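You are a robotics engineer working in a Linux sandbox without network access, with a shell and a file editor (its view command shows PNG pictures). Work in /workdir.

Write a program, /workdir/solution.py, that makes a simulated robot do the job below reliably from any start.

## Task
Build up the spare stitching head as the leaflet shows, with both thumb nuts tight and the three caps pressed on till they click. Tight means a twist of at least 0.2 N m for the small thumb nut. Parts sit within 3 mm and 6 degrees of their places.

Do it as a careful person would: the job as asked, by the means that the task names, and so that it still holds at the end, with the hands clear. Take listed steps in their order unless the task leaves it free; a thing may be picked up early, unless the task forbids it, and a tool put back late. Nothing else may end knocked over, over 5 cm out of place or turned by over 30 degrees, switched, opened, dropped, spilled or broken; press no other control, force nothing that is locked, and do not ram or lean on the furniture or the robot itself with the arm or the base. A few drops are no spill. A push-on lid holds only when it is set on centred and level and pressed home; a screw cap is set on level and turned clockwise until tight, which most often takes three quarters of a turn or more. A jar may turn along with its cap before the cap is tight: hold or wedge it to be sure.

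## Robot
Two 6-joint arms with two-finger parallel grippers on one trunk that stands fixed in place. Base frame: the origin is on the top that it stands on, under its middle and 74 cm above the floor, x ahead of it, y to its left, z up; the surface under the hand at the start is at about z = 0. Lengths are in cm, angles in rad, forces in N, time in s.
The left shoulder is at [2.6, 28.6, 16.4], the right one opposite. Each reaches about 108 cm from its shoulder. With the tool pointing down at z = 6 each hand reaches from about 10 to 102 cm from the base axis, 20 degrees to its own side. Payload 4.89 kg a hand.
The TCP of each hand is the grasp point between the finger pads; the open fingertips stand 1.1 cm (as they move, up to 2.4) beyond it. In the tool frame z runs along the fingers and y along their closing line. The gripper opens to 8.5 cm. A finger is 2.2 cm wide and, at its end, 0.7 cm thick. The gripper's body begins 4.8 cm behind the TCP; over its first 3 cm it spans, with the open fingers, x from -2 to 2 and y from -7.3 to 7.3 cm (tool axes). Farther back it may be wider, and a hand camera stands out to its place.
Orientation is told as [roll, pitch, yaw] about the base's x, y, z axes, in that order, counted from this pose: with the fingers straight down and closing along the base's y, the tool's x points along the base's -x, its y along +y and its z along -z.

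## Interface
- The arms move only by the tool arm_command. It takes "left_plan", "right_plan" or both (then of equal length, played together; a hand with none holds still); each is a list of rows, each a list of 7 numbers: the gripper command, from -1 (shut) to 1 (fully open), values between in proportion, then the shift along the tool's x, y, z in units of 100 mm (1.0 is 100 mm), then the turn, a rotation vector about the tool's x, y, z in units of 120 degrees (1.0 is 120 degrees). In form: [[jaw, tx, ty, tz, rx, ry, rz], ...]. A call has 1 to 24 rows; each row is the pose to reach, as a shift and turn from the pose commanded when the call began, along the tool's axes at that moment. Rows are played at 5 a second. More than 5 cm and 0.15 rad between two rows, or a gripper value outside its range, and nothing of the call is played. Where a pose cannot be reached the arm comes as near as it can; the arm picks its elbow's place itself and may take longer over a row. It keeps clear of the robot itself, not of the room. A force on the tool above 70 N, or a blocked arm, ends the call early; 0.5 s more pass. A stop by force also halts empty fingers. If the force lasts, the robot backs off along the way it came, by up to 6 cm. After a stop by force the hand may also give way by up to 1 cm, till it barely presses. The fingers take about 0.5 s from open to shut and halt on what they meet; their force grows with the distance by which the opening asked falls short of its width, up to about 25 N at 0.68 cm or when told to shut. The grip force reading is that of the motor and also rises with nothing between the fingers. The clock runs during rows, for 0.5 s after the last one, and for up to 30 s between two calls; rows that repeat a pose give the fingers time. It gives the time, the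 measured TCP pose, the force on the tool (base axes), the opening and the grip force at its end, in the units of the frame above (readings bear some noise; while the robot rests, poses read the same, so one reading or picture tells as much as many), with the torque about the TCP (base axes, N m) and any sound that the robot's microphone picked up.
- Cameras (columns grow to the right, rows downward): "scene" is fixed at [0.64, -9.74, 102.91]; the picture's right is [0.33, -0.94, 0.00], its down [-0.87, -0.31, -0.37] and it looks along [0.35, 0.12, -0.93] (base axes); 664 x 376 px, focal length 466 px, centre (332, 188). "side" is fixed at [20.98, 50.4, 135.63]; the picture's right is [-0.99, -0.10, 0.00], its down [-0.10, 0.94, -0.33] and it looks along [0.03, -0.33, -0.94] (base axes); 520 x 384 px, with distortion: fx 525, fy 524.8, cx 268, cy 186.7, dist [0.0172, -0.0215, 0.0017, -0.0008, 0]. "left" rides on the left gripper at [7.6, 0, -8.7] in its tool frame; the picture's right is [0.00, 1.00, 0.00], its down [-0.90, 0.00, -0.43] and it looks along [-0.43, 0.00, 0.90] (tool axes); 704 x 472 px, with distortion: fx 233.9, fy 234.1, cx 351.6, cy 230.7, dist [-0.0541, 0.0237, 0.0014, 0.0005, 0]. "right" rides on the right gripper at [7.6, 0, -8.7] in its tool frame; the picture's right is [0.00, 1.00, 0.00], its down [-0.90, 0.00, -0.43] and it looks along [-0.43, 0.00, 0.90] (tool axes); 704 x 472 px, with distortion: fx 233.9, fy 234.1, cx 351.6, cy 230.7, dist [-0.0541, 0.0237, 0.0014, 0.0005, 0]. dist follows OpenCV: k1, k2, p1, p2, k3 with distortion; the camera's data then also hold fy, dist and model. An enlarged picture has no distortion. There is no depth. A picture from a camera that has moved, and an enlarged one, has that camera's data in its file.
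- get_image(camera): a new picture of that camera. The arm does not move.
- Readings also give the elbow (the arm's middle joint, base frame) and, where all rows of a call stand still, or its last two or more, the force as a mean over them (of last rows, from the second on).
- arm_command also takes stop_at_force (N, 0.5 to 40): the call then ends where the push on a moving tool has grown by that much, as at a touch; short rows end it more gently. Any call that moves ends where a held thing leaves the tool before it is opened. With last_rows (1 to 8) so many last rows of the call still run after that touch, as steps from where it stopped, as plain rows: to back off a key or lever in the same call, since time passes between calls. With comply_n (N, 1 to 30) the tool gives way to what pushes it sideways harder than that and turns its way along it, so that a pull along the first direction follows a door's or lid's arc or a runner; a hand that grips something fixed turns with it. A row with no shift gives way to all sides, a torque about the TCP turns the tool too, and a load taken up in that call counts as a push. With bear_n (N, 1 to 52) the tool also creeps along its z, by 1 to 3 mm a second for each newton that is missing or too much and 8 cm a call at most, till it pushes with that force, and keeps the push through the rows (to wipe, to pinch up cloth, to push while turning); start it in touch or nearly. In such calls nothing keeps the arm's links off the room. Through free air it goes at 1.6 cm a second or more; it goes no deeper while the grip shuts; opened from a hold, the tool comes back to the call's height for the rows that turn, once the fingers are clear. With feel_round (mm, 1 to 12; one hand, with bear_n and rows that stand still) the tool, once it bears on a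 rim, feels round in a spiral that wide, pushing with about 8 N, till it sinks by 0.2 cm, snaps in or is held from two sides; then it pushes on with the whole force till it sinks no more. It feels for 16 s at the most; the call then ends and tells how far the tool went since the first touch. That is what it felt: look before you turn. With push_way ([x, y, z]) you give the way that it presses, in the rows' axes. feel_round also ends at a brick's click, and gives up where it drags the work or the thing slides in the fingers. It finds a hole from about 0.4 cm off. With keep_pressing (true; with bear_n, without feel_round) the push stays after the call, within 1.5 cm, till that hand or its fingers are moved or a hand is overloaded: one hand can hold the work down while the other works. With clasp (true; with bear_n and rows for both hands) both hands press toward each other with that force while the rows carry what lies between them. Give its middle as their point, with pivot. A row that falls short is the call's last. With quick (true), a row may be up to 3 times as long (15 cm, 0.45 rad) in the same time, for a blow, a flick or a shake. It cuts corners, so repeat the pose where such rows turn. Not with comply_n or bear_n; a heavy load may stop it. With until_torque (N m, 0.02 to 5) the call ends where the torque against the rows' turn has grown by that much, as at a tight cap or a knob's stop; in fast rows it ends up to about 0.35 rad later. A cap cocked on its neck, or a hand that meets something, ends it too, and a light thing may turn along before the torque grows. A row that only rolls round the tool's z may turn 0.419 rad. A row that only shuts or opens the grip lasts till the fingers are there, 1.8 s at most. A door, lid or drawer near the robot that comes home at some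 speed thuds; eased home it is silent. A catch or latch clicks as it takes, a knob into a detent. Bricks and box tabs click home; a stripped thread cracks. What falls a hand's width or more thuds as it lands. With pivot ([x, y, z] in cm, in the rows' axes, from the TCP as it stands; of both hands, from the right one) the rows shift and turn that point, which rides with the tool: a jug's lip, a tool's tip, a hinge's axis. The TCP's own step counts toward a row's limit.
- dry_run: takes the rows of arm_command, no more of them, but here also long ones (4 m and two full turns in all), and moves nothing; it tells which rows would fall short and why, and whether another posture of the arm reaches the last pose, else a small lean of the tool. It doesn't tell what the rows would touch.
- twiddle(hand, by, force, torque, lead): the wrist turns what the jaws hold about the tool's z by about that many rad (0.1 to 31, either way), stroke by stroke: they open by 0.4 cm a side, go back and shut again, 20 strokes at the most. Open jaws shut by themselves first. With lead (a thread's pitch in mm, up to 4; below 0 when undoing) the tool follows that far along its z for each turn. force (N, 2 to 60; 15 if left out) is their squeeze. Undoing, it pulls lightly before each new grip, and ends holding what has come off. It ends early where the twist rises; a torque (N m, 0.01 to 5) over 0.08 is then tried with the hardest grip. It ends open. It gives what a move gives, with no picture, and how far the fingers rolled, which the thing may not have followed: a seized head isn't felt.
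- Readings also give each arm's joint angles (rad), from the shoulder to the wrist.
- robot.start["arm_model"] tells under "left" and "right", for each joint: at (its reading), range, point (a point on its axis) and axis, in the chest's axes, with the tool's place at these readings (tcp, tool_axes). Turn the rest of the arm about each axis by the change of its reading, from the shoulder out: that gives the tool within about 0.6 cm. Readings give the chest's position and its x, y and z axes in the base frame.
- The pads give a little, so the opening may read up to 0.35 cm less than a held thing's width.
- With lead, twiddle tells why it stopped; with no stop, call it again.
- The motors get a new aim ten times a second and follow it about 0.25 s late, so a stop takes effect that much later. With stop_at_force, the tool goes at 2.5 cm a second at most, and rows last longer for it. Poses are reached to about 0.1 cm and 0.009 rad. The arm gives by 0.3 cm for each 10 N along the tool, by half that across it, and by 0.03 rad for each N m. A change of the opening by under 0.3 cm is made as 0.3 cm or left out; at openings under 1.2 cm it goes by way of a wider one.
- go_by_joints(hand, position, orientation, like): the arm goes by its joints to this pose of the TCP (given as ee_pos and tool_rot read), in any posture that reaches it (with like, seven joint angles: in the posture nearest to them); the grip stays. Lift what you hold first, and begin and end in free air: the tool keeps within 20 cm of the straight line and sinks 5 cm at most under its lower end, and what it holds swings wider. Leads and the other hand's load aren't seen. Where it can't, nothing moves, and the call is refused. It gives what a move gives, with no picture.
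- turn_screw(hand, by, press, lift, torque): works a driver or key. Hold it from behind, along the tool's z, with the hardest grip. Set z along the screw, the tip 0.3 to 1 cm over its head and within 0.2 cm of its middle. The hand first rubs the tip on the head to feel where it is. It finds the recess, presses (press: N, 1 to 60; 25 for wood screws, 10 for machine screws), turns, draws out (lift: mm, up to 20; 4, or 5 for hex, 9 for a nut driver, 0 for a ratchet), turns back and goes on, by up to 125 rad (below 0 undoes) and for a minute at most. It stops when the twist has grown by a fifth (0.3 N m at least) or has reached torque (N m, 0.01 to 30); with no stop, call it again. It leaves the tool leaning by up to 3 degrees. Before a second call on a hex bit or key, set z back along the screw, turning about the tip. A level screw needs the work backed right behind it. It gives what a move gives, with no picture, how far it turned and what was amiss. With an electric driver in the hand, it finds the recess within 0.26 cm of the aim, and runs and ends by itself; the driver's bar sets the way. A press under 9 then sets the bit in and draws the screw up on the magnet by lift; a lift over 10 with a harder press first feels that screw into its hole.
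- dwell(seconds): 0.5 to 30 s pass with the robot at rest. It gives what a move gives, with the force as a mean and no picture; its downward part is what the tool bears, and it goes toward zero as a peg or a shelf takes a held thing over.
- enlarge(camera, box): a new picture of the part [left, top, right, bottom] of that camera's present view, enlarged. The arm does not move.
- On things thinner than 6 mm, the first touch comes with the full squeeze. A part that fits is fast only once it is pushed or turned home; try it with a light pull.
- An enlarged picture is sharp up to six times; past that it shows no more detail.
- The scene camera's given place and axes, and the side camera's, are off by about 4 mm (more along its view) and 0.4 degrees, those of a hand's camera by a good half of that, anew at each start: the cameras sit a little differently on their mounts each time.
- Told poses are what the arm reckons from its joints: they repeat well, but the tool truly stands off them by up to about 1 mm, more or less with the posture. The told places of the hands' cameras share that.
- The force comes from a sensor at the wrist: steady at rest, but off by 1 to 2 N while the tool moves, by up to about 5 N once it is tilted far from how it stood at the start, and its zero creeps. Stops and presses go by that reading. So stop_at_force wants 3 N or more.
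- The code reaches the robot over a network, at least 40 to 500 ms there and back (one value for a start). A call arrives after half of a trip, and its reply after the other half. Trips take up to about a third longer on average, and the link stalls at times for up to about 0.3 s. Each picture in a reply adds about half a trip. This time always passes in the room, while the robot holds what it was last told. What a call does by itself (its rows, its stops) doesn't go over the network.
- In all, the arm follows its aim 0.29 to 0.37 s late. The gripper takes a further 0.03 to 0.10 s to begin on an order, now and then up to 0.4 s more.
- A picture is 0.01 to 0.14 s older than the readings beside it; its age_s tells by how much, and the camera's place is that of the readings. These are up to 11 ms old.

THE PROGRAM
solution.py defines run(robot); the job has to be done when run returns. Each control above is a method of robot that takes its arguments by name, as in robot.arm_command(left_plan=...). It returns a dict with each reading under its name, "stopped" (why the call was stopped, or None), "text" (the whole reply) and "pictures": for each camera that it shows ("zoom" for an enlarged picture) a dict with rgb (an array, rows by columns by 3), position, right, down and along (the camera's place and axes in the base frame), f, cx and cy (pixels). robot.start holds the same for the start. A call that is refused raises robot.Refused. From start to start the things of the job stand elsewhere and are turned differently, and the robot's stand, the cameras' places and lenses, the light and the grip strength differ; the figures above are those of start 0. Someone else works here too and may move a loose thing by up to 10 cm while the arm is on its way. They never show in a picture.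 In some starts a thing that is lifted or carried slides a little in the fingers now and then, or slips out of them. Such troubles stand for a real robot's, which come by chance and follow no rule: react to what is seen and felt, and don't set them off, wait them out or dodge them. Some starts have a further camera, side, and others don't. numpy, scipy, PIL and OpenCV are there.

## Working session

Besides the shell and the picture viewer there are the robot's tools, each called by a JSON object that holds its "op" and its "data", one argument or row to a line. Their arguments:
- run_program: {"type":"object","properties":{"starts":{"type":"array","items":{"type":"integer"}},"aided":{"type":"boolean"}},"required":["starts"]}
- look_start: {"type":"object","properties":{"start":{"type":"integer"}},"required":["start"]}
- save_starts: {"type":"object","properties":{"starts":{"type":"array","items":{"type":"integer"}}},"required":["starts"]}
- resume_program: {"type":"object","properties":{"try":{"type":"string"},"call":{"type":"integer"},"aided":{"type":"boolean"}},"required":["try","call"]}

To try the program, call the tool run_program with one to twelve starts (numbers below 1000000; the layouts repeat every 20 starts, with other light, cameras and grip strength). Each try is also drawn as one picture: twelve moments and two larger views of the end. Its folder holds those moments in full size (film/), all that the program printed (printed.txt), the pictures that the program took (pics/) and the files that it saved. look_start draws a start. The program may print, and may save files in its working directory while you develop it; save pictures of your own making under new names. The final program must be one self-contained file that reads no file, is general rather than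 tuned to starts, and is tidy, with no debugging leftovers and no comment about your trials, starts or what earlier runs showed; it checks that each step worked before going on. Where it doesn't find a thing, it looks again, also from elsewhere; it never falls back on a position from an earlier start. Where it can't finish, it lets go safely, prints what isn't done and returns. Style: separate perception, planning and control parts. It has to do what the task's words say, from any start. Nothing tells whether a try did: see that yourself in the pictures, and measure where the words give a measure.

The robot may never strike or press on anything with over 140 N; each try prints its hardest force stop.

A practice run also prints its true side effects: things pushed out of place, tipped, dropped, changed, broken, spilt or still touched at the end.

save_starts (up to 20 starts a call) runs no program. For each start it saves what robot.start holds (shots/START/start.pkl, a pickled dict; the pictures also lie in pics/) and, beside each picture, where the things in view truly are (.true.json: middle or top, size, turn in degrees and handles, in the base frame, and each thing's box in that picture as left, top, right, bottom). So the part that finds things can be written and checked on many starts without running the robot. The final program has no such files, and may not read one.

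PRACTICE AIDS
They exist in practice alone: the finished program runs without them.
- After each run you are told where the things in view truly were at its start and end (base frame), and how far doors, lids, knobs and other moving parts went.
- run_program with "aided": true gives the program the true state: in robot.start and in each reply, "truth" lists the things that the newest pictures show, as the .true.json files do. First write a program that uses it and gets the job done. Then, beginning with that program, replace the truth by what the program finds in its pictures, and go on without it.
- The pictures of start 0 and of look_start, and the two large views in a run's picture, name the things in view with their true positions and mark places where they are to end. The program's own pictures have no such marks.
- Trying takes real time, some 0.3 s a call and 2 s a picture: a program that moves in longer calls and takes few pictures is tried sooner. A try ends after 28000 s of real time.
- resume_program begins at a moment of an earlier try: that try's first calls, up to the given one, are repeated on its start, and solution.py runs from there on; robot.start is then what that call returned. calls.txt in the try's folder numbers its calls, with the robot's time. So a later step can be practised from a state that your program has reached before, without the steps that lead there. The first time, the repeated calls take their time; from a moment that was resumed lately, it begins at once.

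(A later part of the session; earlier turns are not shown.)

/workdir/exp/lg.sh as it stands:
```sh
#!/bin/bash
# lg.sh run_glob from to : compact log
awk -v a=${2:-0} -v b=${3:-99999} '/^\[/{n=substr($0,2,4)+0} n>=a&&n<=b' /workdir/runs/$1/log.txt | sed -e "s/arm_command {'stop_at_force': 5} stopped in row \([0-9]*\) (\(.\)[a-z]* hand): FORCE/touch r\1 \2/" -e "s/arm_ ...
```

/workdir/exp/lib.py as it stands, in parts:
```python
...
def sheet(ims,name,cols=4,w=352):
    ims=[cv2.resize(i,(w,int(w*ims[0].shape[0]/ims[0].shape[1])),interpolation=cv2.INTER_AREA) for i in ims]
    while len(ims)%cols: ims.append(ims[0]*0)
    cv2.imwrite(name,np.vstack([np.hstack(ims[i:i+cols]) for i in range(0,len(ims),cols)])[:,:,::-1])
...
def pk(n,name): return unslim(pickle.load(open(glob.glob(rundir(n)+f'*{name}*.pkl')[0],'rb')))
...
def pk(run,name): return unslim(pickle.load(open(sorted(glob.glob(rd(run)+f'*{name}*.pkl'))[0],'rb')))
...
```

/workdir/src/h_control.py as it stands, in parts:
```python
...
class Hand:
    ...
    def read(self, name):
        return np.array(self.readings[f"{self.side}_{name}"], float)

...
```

{"op": "run_program", "data": {
  "starts": [211,212,215,217,218,219,200,203,232,235],
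  "aided": true
}}

```text
start 211: the program ran to its end; ended at 1284 s after 704 calls; force stops 0; side effects: none; picture: runs/021_start211/film.png
truly, at the start (base frame, cm): stitching head body middle [27.1, 3.0, 5.0], turned -90.0 degrees; black bender bar middle [44.6, 39.3, 1.9], turned -154.0 degrees; blue driver bar middle [35.6, 30.0, 2.7], turned -90.0 degrees; yellow crank arm middle [36.8, 20.6, 2.6], turned -165.0 degrees; bronze drive link middle [22.1, 30.0, 2.3], turned -90.0 degrees; steel feed roller middle [36.7, -12.7, 1.9], turned 5.0 degrees; steel feed roller middle [48.7, -24.9, 1.6], turned 120.0 degrees; white wire roller middle [45.8, 6.9, 1.8], turned 33.0 degrees; white wire roller middle [47.6, -33.0, 1.8], turned 95.0 degrees; white wire roller middle [36.1, -32.3, 1.8], turned 25.0 degrees; green face plate middle [28.6, 30.0, 2.3], turned -90.0 degrees; wire swivel middle [41.7, -12.4, 2.4], turned 35.0 degrees; red crank cap middle [46.8, -1.3, 1.8], turned -133.0 degrees; black roller cap middle [15.0, -29.9, 0.6], turned 77.0 degrees; small thumb nut middle [34.3, -25.7, 1.9], turned -58.0 degrees; black roller cap middle [21.9, -23.8, 1.8], turned -117.0 degrees
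truly, at the end (base frame, cm): stitching head body middle [27.1, 3.0, 5.0], turned -90.0 degrees; black bender bar middle [27.1, 12.0, 4.9], turned -90.0 degrees; blue driver bar middle [27.1, 12.0, 6.1], turned -90.0 degrees; yellow crank arm middle [27.8, 2.2, 6.6], turned -91.0 degrees; bronze drive link middle [27.9, 5.1, 6.8], turned -73.0 degrees; steel feed roller middle [28.9, -3.0, 5.5], turned 21.0 degrees; steel feed roller middle [25.4, -3.0, 5.5], turned 166.0 degrees; white wire roller middle [28.0, -7.2, 5.1], turned 32.0 degrees; white wire roller middle [28.0, -11.2, 5.1], turned 65.0 degrees; white wire roller middle [26.2, -9.2, 5.1], turned 115.0 degrees; green face plate middle [27.1, 14.0, 6.9], turned -180.0 degrees; wire swivel middle [27.1, 14.0, 7.7], turned 50.0 degrees; red crank cap middle [28.8, 2.2, 7.9], turned -149.0 degrees; black roller cap middle [25.3, -3.0, 6.9], turned -145.0 degrees; small thumb nut middle [31.1, 14.0, 8.0], turned -14.0 degrees; black roller cap middle [28.8, -3.0, 6.9], turned -95.0 degrees
[704] the stitching head is built up

start 212: the program ran to its end; ended at 2047 s after 851 calls; force stops 0; side effects: none; picture: runs/021_start212/film.png
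truly, at the start (base frame, cm): stitching head body middle [32.1, 13.0, 5.0], turned -90.0 degrees; black bender bar middle [51.7, 44.5, 1.9], turned -128.0 degrees; blue driver bar middle [40.6, 40.0, 2.7], turned -90.0 degrees; yellow crank arm middle [47.4, 0.0, 2.6], turned 155.0 degrees; bronze drive link middle [27.1, 40.0, 2.3], turned -90.0 degrees; steel feed roller middle [42.5, 13.5, 1.9], turned 38.0 degrees; steel feed roller middle [36.6, -24.1, 1.9], turned -79.0 degrees; white wire roller middle [50.9, -6.0, 1.8], turned 166.0 degrees; white wire roller middle [46.9, -10.4, 1.8], turned -115.0 degrees; white wire roller middle [44.9, -17.3, 1.8], turned 9.0 degrees; green face plate middle [33.6, 40.0, 2.3], turned -90.0 degrees; wire swivel middle [37.4, 31.5, 2.4], turned -97.0 degrees; red crank cap middle [50.0, 17.8, 1.8], turned 65.0 degrees; black roller cap middle [26.2, -15.8, 1.8], turned 119.0 degrees; small thumb nut middle [31.6, -27.6, 1.9], turned -150.0 degrees; black roller cap middle [16.7, 2.5, 0.6], turned 15.0 degrees
truly, at the end (base frame, cm): stitching head body middle [32.1, 13.0, 5.0], turned -90.0 degrees; black bender bar middle [32.1, 22.0, 4.9], turned 90.0 degrees; blue driver bar middle [32.1, 22.0, 6.1], turned -90.0 degrees; yellow crank arm middle [32.8, 12.3, 6.6], turned -90.0 degrees; bronze drive link middle [32.9, 15.1, 6.8], turned -72.0 degrees; steel feed roller middle [33.8, 7.0, 5.5], turned 42.0 degrees; steel feed roller middle [30.4, 7.0, 5.5], turned -33.0 degrees; white wire roller middle [33.0, 2.8, 5.1], turned -179.0 degrees; white wire roller middle [31.2, 0.8, 5.1], turned -55.0 degrees; white wire roller middle [33.1, -1.2, 5.1], turned -37.0 degrees; green face plate middle [32.0, 24.0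, 6.9], turned 180.0 degrees; wire swivel middle [32.1, 23.9, 7.7], turned -157.0 degrees; red crank cap middle [33.8, 12.3, 7.9], turned 50.0 degrees; black roller cap middle [30.4, 7.0, 6.9], turned 139.0 degrees; small thumb nut middle [28.1, 24.0, 8.0], turned -130.0 degrees; black roller cap middle [33.9, 7.0, 6.9], turned 45.0 degrees
[196] the right hand did not get there: stopped in row 7 (right hand): the held thing left the tool; the commanded pose is now the measured one; looking aga
[378] the right hand did not get there: stopped in row 5 (right hand): the held thing left the tool; the commanded pose is now the measured one; looking aga
[537] the roller cap is not where it was seen; looking again
[580] the left hand did not get there: stopped in row 5 (left hand): the held thing left the tool; the commanded pose is now the measured one; looking again
[851] the stitching head is built up

start 215: the program ran to its end; ended at 1586 s after 869 calls; force stops 0; side effects: none; picture: runs/021_start215/film.png
truly, at the start (base frame, cm): stitching head body middle [32.1, 13.0, 5.0], turned -90.0 degrees; black bender bar middle [48.8, 38.4, 1.9], turned 89.0 degrees; blue driver bar middle [37.4, 48.3, 2.7], turned 172.0 degrees; yellow crank arm middle [41.4, 24.9, 2.6], turned -54.0 degrees; bronze drive link middle [27.1, 40.0, 2.3], turned -90.0 degrees; steel feed roller middle [46.7, -0.7, 1.9], turned -44.0 degrees; steel feed roller middle [44.1, -21.6, 1.9], turned 79.0 degrees; white wire roller middle [40.7, -0.5, 1.8], turned -48.0 degrees; white wire roller middle [48.8, -22.8, 1.8], turned -163.0 degrees; white wire roller middle [51.8, -19.1, 1.8], turned 145.0 degrees; green face plate middle [33.6, 40.0, 2.3], turned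 -90.0 degrees; wire swivel middle [43.7, 14.7, 2.4], turned -11.0 degrees; red crank cap middle [51.8, 14.7, 1.8], turned 37.0 degrees; black roller cap middle [23.9, -23.9, 1.8], turned -112.0 degrees; small thumb nut middle [42.7, -13.9, 1.9], turned 48.0 degrees; black roller cap middle [16.0, 4.7, 0.6], turned 46.0 degrees
truly, at the end (base frame, cm): stitching head body middle [32.1, 13.0, 5.0], turned -90.0 degrees; black bender bar middle [32.1, 22.0, 4.9], turned 90.0 degrees; blue driver bar middle [32.1, 22.0, 6.1], turned -90.0 degrees; yellow crank arm middle [32.8, 12.3, 6.6], turned -90.0 degrees; bronze drive link middle [32.9, 15.1, 6.8], turned -72.0 degrees; steel feed roller middle [33.9, 7.0, 5.5], turned -59.0 degrees; steel feed roller middle [30.4, 7.0, 5.5], turned 110.0 degrees; white wire roller middle [31.2, 0.8, 5.1], turned 12.0 degrees; white wire roller middle [33.0, -1.2, 5.1], turned -166.0 degrees; white wire roller middle [33.0, 2.8, 5.1], turned 175.0 degrees; green face plate middle [32.1, 24.0, 6.9], turned -180.0 degrees; wire swivel middle [43.7, 14.7, 2.4], turned -11.0 degrees; red crank cap middle [33.8, 12.3, 7.9], turned 106.0 degrees; black roller cap middle [30.4, 7.0, 7.0], turned -76.0 degrees; small thumb nut middle [36.1, 24.0, 8.0], turned 63.0 degrees; black roller cap middle [33.9, 7.0, 7.0], turned 75.0 degrees
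[294] the fingers did not close on the wire roller; looking again
[658] neither hand can get at the thumb nut; looking again
[702] neither hand can get at the thumb nut; looking again
[746] neither hand can get at the thumb nut; looking again
[790] neither hand can get at the thumb nut; looking again
[834] neither hand can get at the thumb nut; looking again
[869] not done: thumb nut, wire swivel

start 217: the program ran to its end; ended at 1351 s after 702 calls; force stops 0; side effects: none; picture: runs/021_start217/film.png
truly, at the start (base frame, cm): stitching head body middle [27.1, 8.0, 5.0], turned -90.0 degrees; black bender bar middle [39.7, 44.8, 1.9], turned 94.0 degrees; blue driver bar middle [46.4, 37.6, 2.7], turned -63.0 degrees; yellow crank arm middle [41.4, 26.1, 2.6], turned -123.0 degrees; bronze drive link middle [22.1, 35.0, 2.3], turned -90.0 degrees; steel feed roller middle [36.7, -5.4, 1.9], turned -179.0 degrees; steel feed roller middle [41.3, -15.9, 1.9], turned 25.0 degrees; white wire roller middle [37.0, 0.9, 1.8], turned 25.0 degrees; white wire roller middle [43.9, -20.6, 1.8], turned 37.0 degrees; white wire roller middle [39.3, -27.5, 1.8], turned 42.0 degrees; green face plate middle [28.6, 35.0, 2.3], turned -90.0 degrees; wire swivel middle [43.9, -4.6, 2.4], turned -179.0 degrees; red crank cap middle [35.2, 17.0, 1.8], turned -37.0 degrees; black roller cap middle [21.0, -18.2, 1.8], turned -134.0 degrees; small thumb nut middle [31.3, -29.5, 1.9], turned -135.0 degrees; black roller cap middle [12.4, 6.8, 0.6], turned 170.0 degrees
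truly, at the end (base frame, cm): stitching head body middle [27.1, 8.0, 5.0], turned -90.0 degrees; black bender bar middle [27.1, 17.0, 4.9], turned 90.0 degrees; blue driver bar middle [27.1, 17.0, 6.1], turned -90.0 degrees; yellow crank arm middle [27.8, 7.3, 6.6], turned -90.0 degrees; bronze drive link middle [27.9, 10.1, 6.8], turned -73.0 degrees; steel feed roller middle [28.9, 1.9, 5.5], turned 166.0 degrees; steel feed roller middle [25.4, 2.0, 5.5], turned 56.0 degrees; white wire roller middle [26.2, -4.2, 5.1], turned 71.0 degrees; white wire roller middle [28.0, -2.2, 5.1], turned 67.0 degrees; white wire roller middle [28.0, -6.2, 5.1], turned 41.0 degrees; green face plate middle [27.1, 19.0, 6.9], turned -180.0 degrees; wire swivel middle [27.0, 19.1, 7.7], turned -149.0 degrees; red crank cap middle [28.8, 7.3, 7.9], turned -66.0 degrees; black roller cap middle [25.3, 2.0, 6.9], turned -112.0 degrees; small thumb nut middle [31.1, 19.0, 8.0], turned -97.0 degrees; black roller cap middle [28.8, 2.0, 6.9], turned -174.0 degrees
[304] the fingers did not close on the wire roller; looking again
[702] the stitching head is built up

start 218: the program ran to its end; ended at 1473 s after 730 calls; force stops 0; side effects: none; picture: runs/021_start218/film.png
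truly, at the start (base frame, cm): stitching head body middle [27.1, 3.0, 5.0], turned -90.0 degrees; black bender bar middle [45.0, 28.8, 1.9], turned -177.0 degrees; blue driver bar middle [43.6, 38.6, 2.7], turned 71.0 degrees; yellow crank arm middle [37.1, 6.1, 2.6], turned 99.0 degrees; bronze drive link middle [22.1, 30.0, 2.3], turned -90.0 degrees; steel feed roller middle [37.4, -12.0, 1.9], turned -146.0 degrees; steel feed roller middle [36.1, -38.3, 1.9], turned 54.0 degrees; white wire roller middle [35.8, 13.1, 1.8], turned -150.0 degrees; white wire roller middle [38.6, -32.6, 1.8], turned -87.0 degrees; white wire roller middle [27.2, -35.9, 1.8], turned -163.0 degrees; green face plate middle [28.6, 30.0, 2.3], turned -90.0 degrees; wire swivel middle [39.2, -18.1, 2.4], turned 14.0 degrees; red crank cap middle [46.8, -6.7, 1.8], turned 15.0 degrees; black roller cap middle [18.2, -1.4, 1.8], turned -65.0 degrees; small thumb nut middle [28.9, -22.6, 1.9], turned -146.0 degrees; black roller cap middle [10.2, -0.2, 0.6], turned 91.0 degrees
truly, at the end (base frame, cm): stitching head body middle [27.1, 3.0, 5.0], turned -90.0 degrees; black bender bar middle [27.1, 12.0, 4.9], turned -90.0 degrees; blue driver bar middle [27.2, 12.0, 6.1], turned -90.0 degrees; yellow crank arm middle [27.8, 2.2, 6.6], turned -92.0 degrees; bronze drive link middle [28.0, 5.1, 6.8], turned -74.0 degrees; steel feed roller middle [28.8, -3.1, 5.5], turned -147.0 degrees; steel feed roller middle [25.4, -3.0, 5.5], turned 85.0 degrees; white wire roller middle [26.3, -9.2, 5.1], turned -90.0 degrees; white wire roller middle [28.0, -7.2, 5.1], turned -27.0 degrees; white wire roller middle [28.0, -11.2, 5.1], turned -163.0 degrees; green face plate middle [27.0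, 14.0, 6.9], turned 180.0 degrees; wire swivel middle [27.0, 14.1, 7.7], turned 44.0 degrees; red crank cap middle [28.8, 2.2, 7.9], turned 16.0 degrees; black roller cap middle [28.9, -3.0, 6.9], turned -65.0 degrees; small thumb nut middle [23.1, 14.0, 8.0], turned -117.0 degrees; black roller cap middle [25.4, -3.0, 6.9], turned 106.0 degrees
[107] the fingers did not close on the crank arm; looking again
[437] the right hand did not get there: stopped in row 7 (right hand): the held thing left the tool; the commanded pose is now the measured one; looking aga
[730] the stitching head is built up

start 219: the program ran to its end; ended at 1464 s after 687 calls; force stops 0; side effects: none; picture: runs/021_start219/film.png
truly, at the start (base frame, cm): stitching head body middle [32.1, 13.0, 5.0], turned -90.0 degrees; black bender bar middle [50.4, 46.6, 1.9], turned -149.0 degrees; blue driver bar middle [33.3, 32.0, 2.7], turned -1.0 degrees; yellow crank arm middle [43.3, 28.7, 2.6], turned -45.0 degrees; bronze drive link middle [27.1, 40.0, 2.3], turned -90.0 degrees; steel feed roller middle [41.4, 3.2, 1.9], turned -98.0 degrees; steel feed roller middle [31.9, -19.1, 1.9], turned 80.0 degrees; white wire roller middle [51.6, 10.7, 1.8], turned 103.0 degrees; white wire roller middle [34.0, -9.8, 1.8], turned -131.0 degrees; white wire roller middle [45.4, -25.3, 1.8], turned -113.0 degrees; green face plate middle [33.6, 40.0, 2.3], turned -90.0 degrees; wire swivel middle [43.8, 17.9, 2.4], turned -58.0 degrees; red crank cap middle [52.3, -8.5, 1.8], turned 89.0 degrees; black roller cap middle [22.0, 1.7, 1.8], turned 7.0 degrees; small thumb nut middle [43.7, -9.9, 1.9], turned 63.0 degrees; black roller cap middle [24.5, -19.7, 1.8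], turned 31.0 degrees
truly, at the end (base frame, cm): stitching head body middle [32.1, 13.0, 5.0], turned -90.0 degrees; black bender bar middle [32.0, 22.0, 4.9], turned 90.0 degrees; blue driver bar middle [32.0, 22.0, 6.1], turned -89.0 degrees; yellow crank arm middle [32.8, 12.3, 6.6], turned -90.0 degrees; bronze drive link middle [32.9, 15.1, 6.8], turned -73.0 degrees; steel feed roller middle [33.8, 7.0, 5.5], turned -83.0 degrees; steel feed roller middle [30.4, 7.0, 5.5], turned 121.0 degrees; white wire roller middle [33.0, 2.8, 5.1], turned 104.0 degrees; white wire roller middle [31.2, 0.8, 5.1], turned -72.0 degrees; white wire roller middle [33.0, -1.2, 5.1], turned -138.0 degrees; green face plate middle [32.0, 24.0, 6.9], turned -180.0 degrees; wire swivel middle [32.1, 24.0, 7.7], turned -58.0 degrees; red crank cap middle [33.7, 12.3, 7.9], turned 89.0 degrees; black roller cap middle [33.8, 7.0, 6.9], turned 22.0 degrees; small thumb nut middle [36.0, 24.0, 8.0], turned 71.0 degrees; black roller cap middle [30.3, 7.0, 6.9], turned 71.0 degrees
[687] the stitching head is built up

start 200: the program ran to its end; ended at 1680 s after 798 calls; force stops 0; side effects: none; picture: runs/021_start200/film.png
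truly, at the start (base frame, cm): stitching head body middle [27.1, 8.0, 5.0], turned -90.0 degrees; black bender bar middle [44.9, 39.7, 1.9], turned 35.0 degrees; blue driver bar middle [34.6, 35.7, 2.7], turned -109.0 degrees; yellow crank arm middle [45.9, 12.2, 2.6], turned 175.0 degrees; bronze drive link middle [22.1, 35.0, 2.3], turned -90.0 degrees; steel feed roller middle [42.5, -6.0, 1.9], turned 149.0 degrees; steel feed roller middle [48.8, -22.5, 1.6], turned 61.0 degrees; white wire roller middle [47.1, 4.8, 1.8], turned -89.0 degrees; white wire roller middle [49.9, -26.2, 0.8], turned -88.0 degrees; white wire roller middle [26.7, -24.2, 1.8], turned -164.0 degrees; green face plate middle [28.6, 35.0, 2.3], turned -90.0 degrees; wire swivel middle [46.3, 17.3, 2.4], turned -154.0 degrees; red crank cap middle [36.1, -2.7, 1.8], turned -164.0 degrees; black roller cap middle [15.1, -26.5, 0.6], turned 105.0 degrees; small thumb nut middle [42.0, -29.3, 1.9], turned -180.0 degrees; black roller cap middle [20.7, -10.4, 1.8], turned -167.0 degrees
truly, at the end (base frame, cm): stitching head body middle [27.1, 8.0, 5.0], turned -90.0 degrees; black bender bar middle [27.1, 17.0, 4.9], turned -90.0 degrees; blue driver bar middle [27.1, 16.9, 6.1], turned -89.0 degrees; yellow crank arm middle [27.8, 7.3, 6.6], turned -90.0 degrees; bronze drive link middle [28.0, 10.1, 6.8], turned -73.0 degrees; steel feed roller middle [28.9, 2.0, 5.5], turned 164.0 degrees; steel feed roller middle [25.4, 2.0, 5.5], turned 22.0 degrees; white wire roller middle [28.0, -2.2, 5.1], turned -164.0 degrees; white wire roller middle [28.0, -6.2, 5.1], turned -134.0 degrees; white wire roller middle [26.2, -4.2, 5.1], turned 166.0 degrees; green face plate middle [27.1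, 19.0, 6.9], turned 180.0 degrees; wire swivel middle [27.0, 19.1, 7.7], turned -155.0 degrees; red crank cap middle [28.8, 7.3, 7.9], turned -164.0 degrees; black roller cap middle [25.3, 2.0, 6.9], turned 52.0 degrees; small thumb nut middle [23.1, 19.0, 8.0], turned -135.0 degrees; black roller cap middle [28.8, 2.0, 6.9], turned -152.0 degrees
[290] the fingers met something on the way to the wire roller; looking again
[439] the feed roller is not where it was seen; looking again
[798] the stitching head is built up

start 203: the program ran to its end; ended at 2655 s after 1239 calls; force stops 0; side effects: none; picture: runs/021_start203/film.png
truly, at the start (base frame, cm): stitching head body middle [32.1, 13.0, 5.0], turned -90.0 degrees; black bender bar middle [52.3, 46.1, 1.9], turned 44.0 degrees; blue driver bar middle [40.6, 40.0, 2.7], turned -90.0 degrees; yellow crank arm middle [42.0, 5.6, 2.6], turned -61.0 degrees; bronze drive link middle [27.1, 40.0, 2.3], turned -90.0 degrees; steel feed roller middle [44.3, -4.8, 1.9], turned -70.0 degrees; steel feed roller middle [52.8, -20.1, 1.9], turned -68.0 degrees; white wire roller middle [45.2, 10.7, 1.8], turned 93.0 degrees; white wire roller middle [46.4, -12.0, 1.8], turned -164.0 degrees; white wire roller middle [41.5, -28.4, 1.8], turned 85.0 degrees; green face plate middle [33.6, 40.0, 2.3], turned -90.0 degrees; wire swivel middle [49.2, 28.4, 2.4], turned -135.0 degrees; red crank cap middle [50.8, 11.1, 1.8], turned 40.0 degrees; black roller cap middle [18.4, 26.0, 0.6], turned 3.0 degrees; small thumb nut middle [37.0, -24.2, 1.9], turned 103.0 degrees; black roller cap middle [22.4, -2.2, 1.8], turned 86.0 degrees
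truly, at the end (base frame, cm): stitching head body middle [32.1, 13.0, 5.0], turned -90.0 degrees; black bender bar middle [32.1, 22.0, 4.9], turned 90.0 degrees; blue driver bar middle [32.2, 22.0, 6.1], turned -90.0 degrees; yellow crank arm middle [32.8, 12.3, 6.6], turned -90.0 degrees; bronze drive link middle [33.0, 15.1, 6.8], turned -73.0 degrees; steel feed roller middle [33.9, 7.0, 5.5], turned -100.0 degrees; steel feed roller middle [30.4, 7.0, 5.5], turned -38.0 degrees; white wire roller middle [31.2, 0.8, 5.1], turned 124.0 degrees; white wire roller middle [33.0, 2.8, 5.1], turned -134.0 degrees; white wire roller middle [33.0, -1.2, 5.1], turned -171.0 degrees; green face plate middle [32.2, 24.0, 6.9], turned 179.0 degrees; wire swivel middle [49.2, 28.4, 2.4], turned -135.0 degrees; red crank cap middle [33.8, 12.3, 7.9], turned 39.0 degrees; black roller cap middle [30.4, 7.0, 6.9], turned -35.0 degrees; small thumb nut middle [36.1, 24.0, 8.0], turned 140.0 degrees; black roller cap middle [33.9, 7.0, 6.9], turned 117.0 degrees
[152] the left hand did not get there: stopped in row 5 (left hand): the held thing left the tool; the commanded pose is now the measured one; looking again
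[376] the right hand did not get there: stopped in row 6 (right hand): the held thing left the tool; the commanded pose is now the measured one; looking aga
[648] the left hand did not get there: stopped in row 7 (left hand): the held thing left the tool; the commanded pose is now the measured one; looking again
[732] the thumb nut does not sit in the fingers as it should; looking again
[796] the thumb nut did not get tight; looking again
[827] the thumb nut is not where it was seen; looking again
[858] the thumb nut is not where it was seen; looking again
[892] the thumb nut is not where it was seen; looking again
[923] the thumb nut is not where it was seen; looking again
[954] the thumb nut is not where it was seen; looking again
[985] the thumb nut is not where it was seen; looking again
[1016] the thumb nut is not where it was seen; looking again
[1047] the thumb nut is not where it was seen; looking again
[1078] the thumb nut is not where it was seen; looking again
[1109] the thumb nut is not where it was seen; looking again
[1140] the thumb nut is not where it was seen; looking again
[1171] the thumb nut is not where it was seen; looking again
[1202] the thumb nut is not where it was seen; looking again
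[1233] the thumb nut is not where it was seen; looking again
[1239] not done: thumb nut, wire swivel

start 232: the program ran to its end; ended at 1304 s after 660 calls; force stops 0; side effects: none; picture: runs/021_start232/film.png
truly, at the start (base frame, cm): stitching head body middle [32.1, 13.0, 5.0], turned -90.0 degrees; black bender bar middle [51.7, 44.5, 1.9], turned -128.0 degrees; blue driver bar middle [40.6, 40.0, 2.7], turned -90.0 degrees; yellow crank arm middle [47.4, 0.0, 2.6], turned 155.0 degrees; bronze drive link middle [27.1, 40.0, 2.3], turned -90.0 degrees; steel feed roller middle [42.5, 13.5, 1.9], turned 38.0 degrees; steel feed roller middle [36.6, -24.1, 1.9], turned -79.0 degrees; white wire roller middle [50.9, -6.0, 1.8], turned 166.0 degrees; white wire roller middle [46.9, -10.4, 1.8], turned -115.0 degrees; white wire roller middle [44.9, -17.3, 1.8], turned 9.0 degrees; green face plate middle [33.6, 40.0, 2.3], turned -90.0 degrees; wire swivel middle [37.4, 31.5, 2.4], turned -97.0 degrees; red crank cap middle [50.0, 17.8, 1.8], turned 65.0 degrees; black roller cap middle [26.2, -15.8, 1.8], turned 119.0 degrees; small thumb nut middle [31.6, -27.6, 1.9], turned -150.0 degrees; black roller cap middle [16.7, 2.5, 0.6], turned 15.0 degrees
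truly, at the end (base frame, cm): stitching head body middle [32.1, 13.0, 5.0], turned -90.0 degrees; black bender bar middle [32.1, 22.0, 4.9], turned -90.0 degrees; blue driver bar middle [32.1, 22.0, 6.1], turned -90.0 degrees; yellow crank arm middle [32.8, 12.3, 6.6], turned -91.0 degrees; bronze drive link middle [32.9, 15.0, 6.8], turned -73.0 degrees; steel feed roller middle [33.9, 7.1, 5.5], turned 53.0 degrees; steel feed roller middle [30.4, 7.0, 5.5], turned -71.0 degrees; white wire roller middle [33.0, 2.8, 5.1], turned -179.0 degrees; white wire roller middle [31.2, 0.8, 5.1], turned -55.0 degrees; white wire roller middle [33.1, -1.2, 5.1], turned -37.0 degrees; green face plate middle [32.1, 23.9, 6.9], turned 180.0 degrees; wire swivel middle [32.1, 24.0, 7.7], turned -156.0 degrees; red crank cap middle [33.8, 12.3, 7.9], turned 51.0 degrees; black roller cap middle [30.4, 7.0, 6.9], turned 149.0 degrees; small thumb nut middle [28.1, 24.0, 8.0], turned -109.0 degrees; black roller cap middle [33.9, 7.0, 6.9], turned 0.0 degrees
[660] the stitching head is built up

start 235: the program ran to its end; ended at 1594 s after 808 calls; force stops 0; side effects: none; picture: runs/021_start235/film.png
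truly, at the start (base frame, cm): stitching head body middle [32.1, 13.0, 5.0], turned -90.0 degrees; black bender bar middle [48.8, 38.4, 1.9], turned 89.0 degrees; blue driver bar middle [37.4, 48.3, 2.7], turned 172.0 degrees; yellow crank arm middle [41.4, 24.9, 2.6], turned -54.0 degrees; bronze drive link middle [27.1, 40.0, 2.3], turned -90.0 degrees; steel feed roller middle [46.7, -0.7, 1.9], turned -44.0 degrees; steel feed roller middle [44.1, -21.6, 1.9], turned 79.0 degrees; white wire roller middle [40.7, -0.5, 1.8], turned -48.0 degrees; white wire roller middle [48.8, -22.8, 1.8], turned -163.0 degrees; white wire roller middle [51.8, -19.1, 1.8], turned 145.0 degrees; green face plate middle [33.6, 40.0, 2.3], turned -90.0 degrees; wire swivel middle [43.7, 14.7, 2.4], turned -11.0 degrees; red crank cap middle [51.8, 14.7, 1.8], turned 37.0 degrees; black roller cap middle [23.9, -23.9, 1.8], turned -112.0 degrees; small thumb nut middle [42.7, -13.9, 1.9], turned 48.0 degrees; black roller cap middle [16.0, 4.7, 0.6], turned 46.0 degrees
truly, at the end (base frame, cm): stitching head body middle [32.1, 13.0, 5.0], turned -90.0 degrees; black bender bar middle [32.1, 22.0, 4.9], turned -90.0 degrees; blue driver bar middle [32.1, 22.0, 6.1], turned -90.0 degrees; yellow crank arm middle [32.8, 12.3, 6.6], turned -90.0 degrees; bronze drive link middle [32.9, 15.1, 6.8], turned -72.0 degrees; steel feed roller middle [33.8, 7.0, 5.5], turned -29.0 degrees; steel feed roller middle [30.4, 7.0, 5.5], turned 80.0 degrees; white wire roller middle [31.2, 0.8, 5.1], turned 12.0 degrees; white wire roller middle [33.0, -1.2, 5.1], turned 152.0 degrees; white wire roller middle [33.0, 2.8, 5.1], turned 176.0 degrees; green face plate middle [32.1, 24.0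, 6.9], turned -180.0 degrees; wire swivel middle [43.7, 14.7, 2.4], turned -11.0 degrees; red crank cap middle [33.8, 12.3, 7.9], turned 22.0 degrees; black roller cap middle [30.4, 7.0, 6.9], turned -84.0 degrees; small thumb nut middle [36.1, 24.0, 8.0], turned 65.0 degrees; black roller cap middle [33.9, 7.0, 6.9], turned 31.0 degrees
[595] neither hand can get at the thumb nut; looking again
[639] neither hand can get at the thumb nut; looking again
[683] neither hand can get at the thumb nut; looking again
[714] the thumb nut is not where it was seen; looking again
[758] neither hand can get at the thumb nut; looking again
[802] neither hand can get at the thumb nut; looking again
[808] not done: thumb nut, wire swivel
```

```bash
cd /workdir; W=260 exp/lg.sh 021_start215 600 705 | grep -v "dry " ; echo; W=260 exp/lg.sh 021_start215 600 705 | grep -c "dry "; W=330 exp/lg.sh 021_start215 600 660 | grep "dry " | head -5
```

```text
[ 601] inspect face plate [ 0.05 -0. -0.04] 0.2 0.86 1137
[ 601] >> fitted the face plate
[ 609] locate thumb nut [ 42.66 -13.94 1.91] moved [ 0.03 -0.06 0.01] tilt 0 score 0.84
[ 617] picked left gap 4.0 cost -1.65 lean 0 op 2.6 F 37.5 held [ 0.04 -0. 2.11]
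[ 621] measure_hold [ 0. -0.04 0.05] [0. 0. 0.] 0.91
[ 622] measure_body [ 0.02 -0.01 0.03] 0.78
[ 624] touch r17 l
[ 624] inserted [-0.01 0. 0.58]
[ 625] twiddle {: 16, 'force': 15, 'torque': 0.3, 'lead': 1.0} fingers rolled: 16.005 | strokes: 7
[ 626] twiddle {: 16, 'force': 15, 'torque': 0.3, 'lead': 1.0} fingers rolled: 16.005 | strokes: 7
[ 627] twiddle {: 16, 'force': 15, 'torque': 0.3, 'lead': 1.0} fingers rolled: 5.882 | strokes: 5 | stopped: the twist at the wrist rose to the torque asked for
[ 637] inspect thumb nut [-0.02 0.02 -0. ] 0.2 0.66 1472
[ 637] >> fitted the thumb nut
[ 645] locate thumb nut [ 54.18 -11.01 1.02] moved [-0.13 0.19 0.66] tilt 31 score 0.9
[ 658] locate thumb nut [ 54.17 -10.91 0.97] moved [-0.01 0.1 -0.04] tilt 31 score 0.88
[ 658] >> neither hand can get at the thumb nut; looking again
[ 681] setting [36.97 12.95] [32.05 12.99 1.2 ] 0.83
[ 681] survey body [32.05 12.99 1.2 ] -90 leaf [(array([54.84, 18.88]), array([-20.78, 21.52]))] 
swivel's holder 46.5,14.0 0.77 t2; thumb nut 54.2,-11.1 0.90 t32; wire swivel 43.6,14.6 0.97 t180
[ 689] locate thumb nut [ 54.19 -11.05 0.91] moved [ 0.01 0.04 -0.06] tilt 31 score 0.86
[ 702] locate thumb nut [ 54.16 -10.91 1.05] moved [-0.04 0.14 0.14] tilt 32 score 0.85
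[ 702] >> neither hand can get at the thumb nut; looking again

0
```

```bash
cd /workdir; W=300 exp/lg.sh 021_start203 710 860 | grep -v "dry "
```

```text
[ 720] locate thumb nut [ 32.88 -21.54 1.54] moved [-0.03 -0.09 -0.35] tilt 0 score 0.71
[ 728] picked left gap 4.0 cost -1.63 lean 0 op 2.52 F 40.8 held [-0.02 -0. 2.14]
[ 732] measure_hold [-0.04 -0.08 -0.03] [-0.01 9.44 0. ] 0.43
[ 732] >> the thumb nut does not sit in the fingers as it should; looking again
[ 740] put down [44.4 -3.35] [0. 0. 1.]
[ 763] setting [37.05 13.02] [32.14 13.06 1.2 ] 0.85
[ 763] survey body [32.14 13.06 1.2 ] -90 leaf [(array([54.28, 0.29]), array([-8.34, 33.96]))] 
swivel's holder 46.5,14.0 0.80 t4; thumb nut 44.3,-3.3 0.87 t0; wire swivel 49.1,28.5 0.89 t180
[ 771] locate thumb nut [44.44 -3.29 1.5 ] moved [ 0.09 -0.01 -0.39] tilt 0 score 0.8
[ 779] picked right gap 4.0 cost -1.41 lean 0 op 2.61 F 40.9 held [-0.04 -0. 2.25]
[ 783] measure_hold [-0.08 0.05 0.05] [0. 0. 0.] 0.83
[ 784] measure_body [-0.07 0.02 0.01] 0.83
[ 786] inserted [-0.08 0.01 -0.43]
[ 789] twiddle {: 16, 'force': 15, 'torque': 0.3, 'lead': 1.0} fingers rolled: 16.005 | strokes: 7
[ 790] twiddle {: 16, 'force': 15, 'torque': 0.3, 'lead': 1.0} fingers rolled: 16.005 | strokes: 7
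[ 791] twiddle {: 16, 'force': 15, 'torque': 0.3, 'lead': 1.0} fingers rolled: 14.277 | strokes: 8
[ 792] twiddle {: 16, 'force': 15, 'torque': 0.3, 'lead': 1.0} fingers rolled: 15.533 | strokes: 6
[ 793] twiddle {: 16, 'force': 15, 'torque': 0.27, 'lead': 1.0} fingers rolled: 15.533 | strokes: 6
[ 794] twiddle {: 16, 'force': 15, 'torque': 0.27, 'lead': 1.0} fingers rolled: 15.708 | strokes: 6
[ 795] twiddle {: 16, 'force': 15, 'torque': 0.25, 'lead': 1.0} fingers rolled: 6.283 | strokes: 3 | stopped: the grip shut on nothing
[ 796] twiddle {: 16, 'force': 15, 'torque': 0.25, 'lead': 1.0} fingers rolled: 0.0 | strokes: 0 | stopped: the jaws are shut, and hold nothing
[ 796] >> the thumb nut did not get tight; looking again
[ 819] setting [37.05 13.02] [31.97 13.03 1.2 ] 0.85
[ 819] survey body [31.97 13.03 1.2 ] -90 leaf [(array([54.15, 5.11]), array([-8.36, 29.14]))] 
swivel's holder 46.5,14.0 0.88 t5; thumb nut 28.0,11.5 0.54 t90; wire swivel 49.1,28.5 0.92 t180
[ 827] locate thumb nut [28.03 12.93 5.15] moved [ 0.06 1.38 -0.33] tilt 88 score 0.31
[ 827] >> the thumb nut is not where it was seen; looking again
[ 850] setting [37.05 13.1 ] [32.13 13.04 1.2 ] 0.87
[ 850] survey body [32.13 13.04 1.2 ] -90 leaf [(array([54.23, 16.51]), array([-24.56, 17.89]))] 
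swivel's holder 46.5,14.0 0.80 t5; thumb nut 27.8,22.3 0.57 t25; wire swivel 49.2,28.5 0.87 t1
[ 858] locate thumb nut [28.08 23.69 5.07] moved [0.28 1.35 0.48] tilt 32 score 0.24
[ 858] >> the thumb nut is not where it was seen; looking again
```

```bash
cd /workdir; export OMP_NUM_THREADS=1; W=300 exp/lg.sh 021_start203 630 720 | grep -v "dry " | grep -E "locate|picked|>>|thumb"; cat > exp/v1.py <<'EOF'
exec(open('/workdir/exp/lib.py').read())
ims=[]
for run,n in [('021_start203','0720_locate'),('021_start203','0771_locate'),('021_start203','0858_locate'),('021_start215','0645_locate')]:
    k,g,views,wood,others=pk(run,n)
    for v in views: ims.append(v.rgb)
sheet(ims,'v/a.png',4,380)
EOF
python3 exp/v1.py
```

```text
[ 632] >> fitted the face plate
[ 640] locate thumb nut [ 36.47 -18.85 1.98] moved [ 0. -0.08 0.09] tilt 0 score 0.84
[ 648] >> the left hand did not get there: stopped in row 7 (left hand): the held thing left the tool; the commanded pose is now the measured one; looking again
swivel's holder 46.6,14.3 0.74 t3; thumb nut 37.0,-24.2 0.96 t1; thumb nut 32.9,-21.5 0.95 t2; wire swivel 49.2,28.5 0.86 t2
[ 679] locate thumb nut [ 37.01 -24.13 1.89] moved [ 0.01 0.05 -0. ] tilt 0 score 0.9
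[ 687] picked right gap 4.0 cost -1.65 lean 0 op 2.55 F 41.4 held [-0.05 0. 2.09]
[ 707] inspect thumb nut [ 0.02 -0.02 0.05] 0.2 0.85 1595
[ 707] >> fitted the thumb nut
[ 720] locate thumb nut [ 32.88 -21.54 1.54] moved [-0.03 -0.09 -0.35] tilt 0 score 0.71
```

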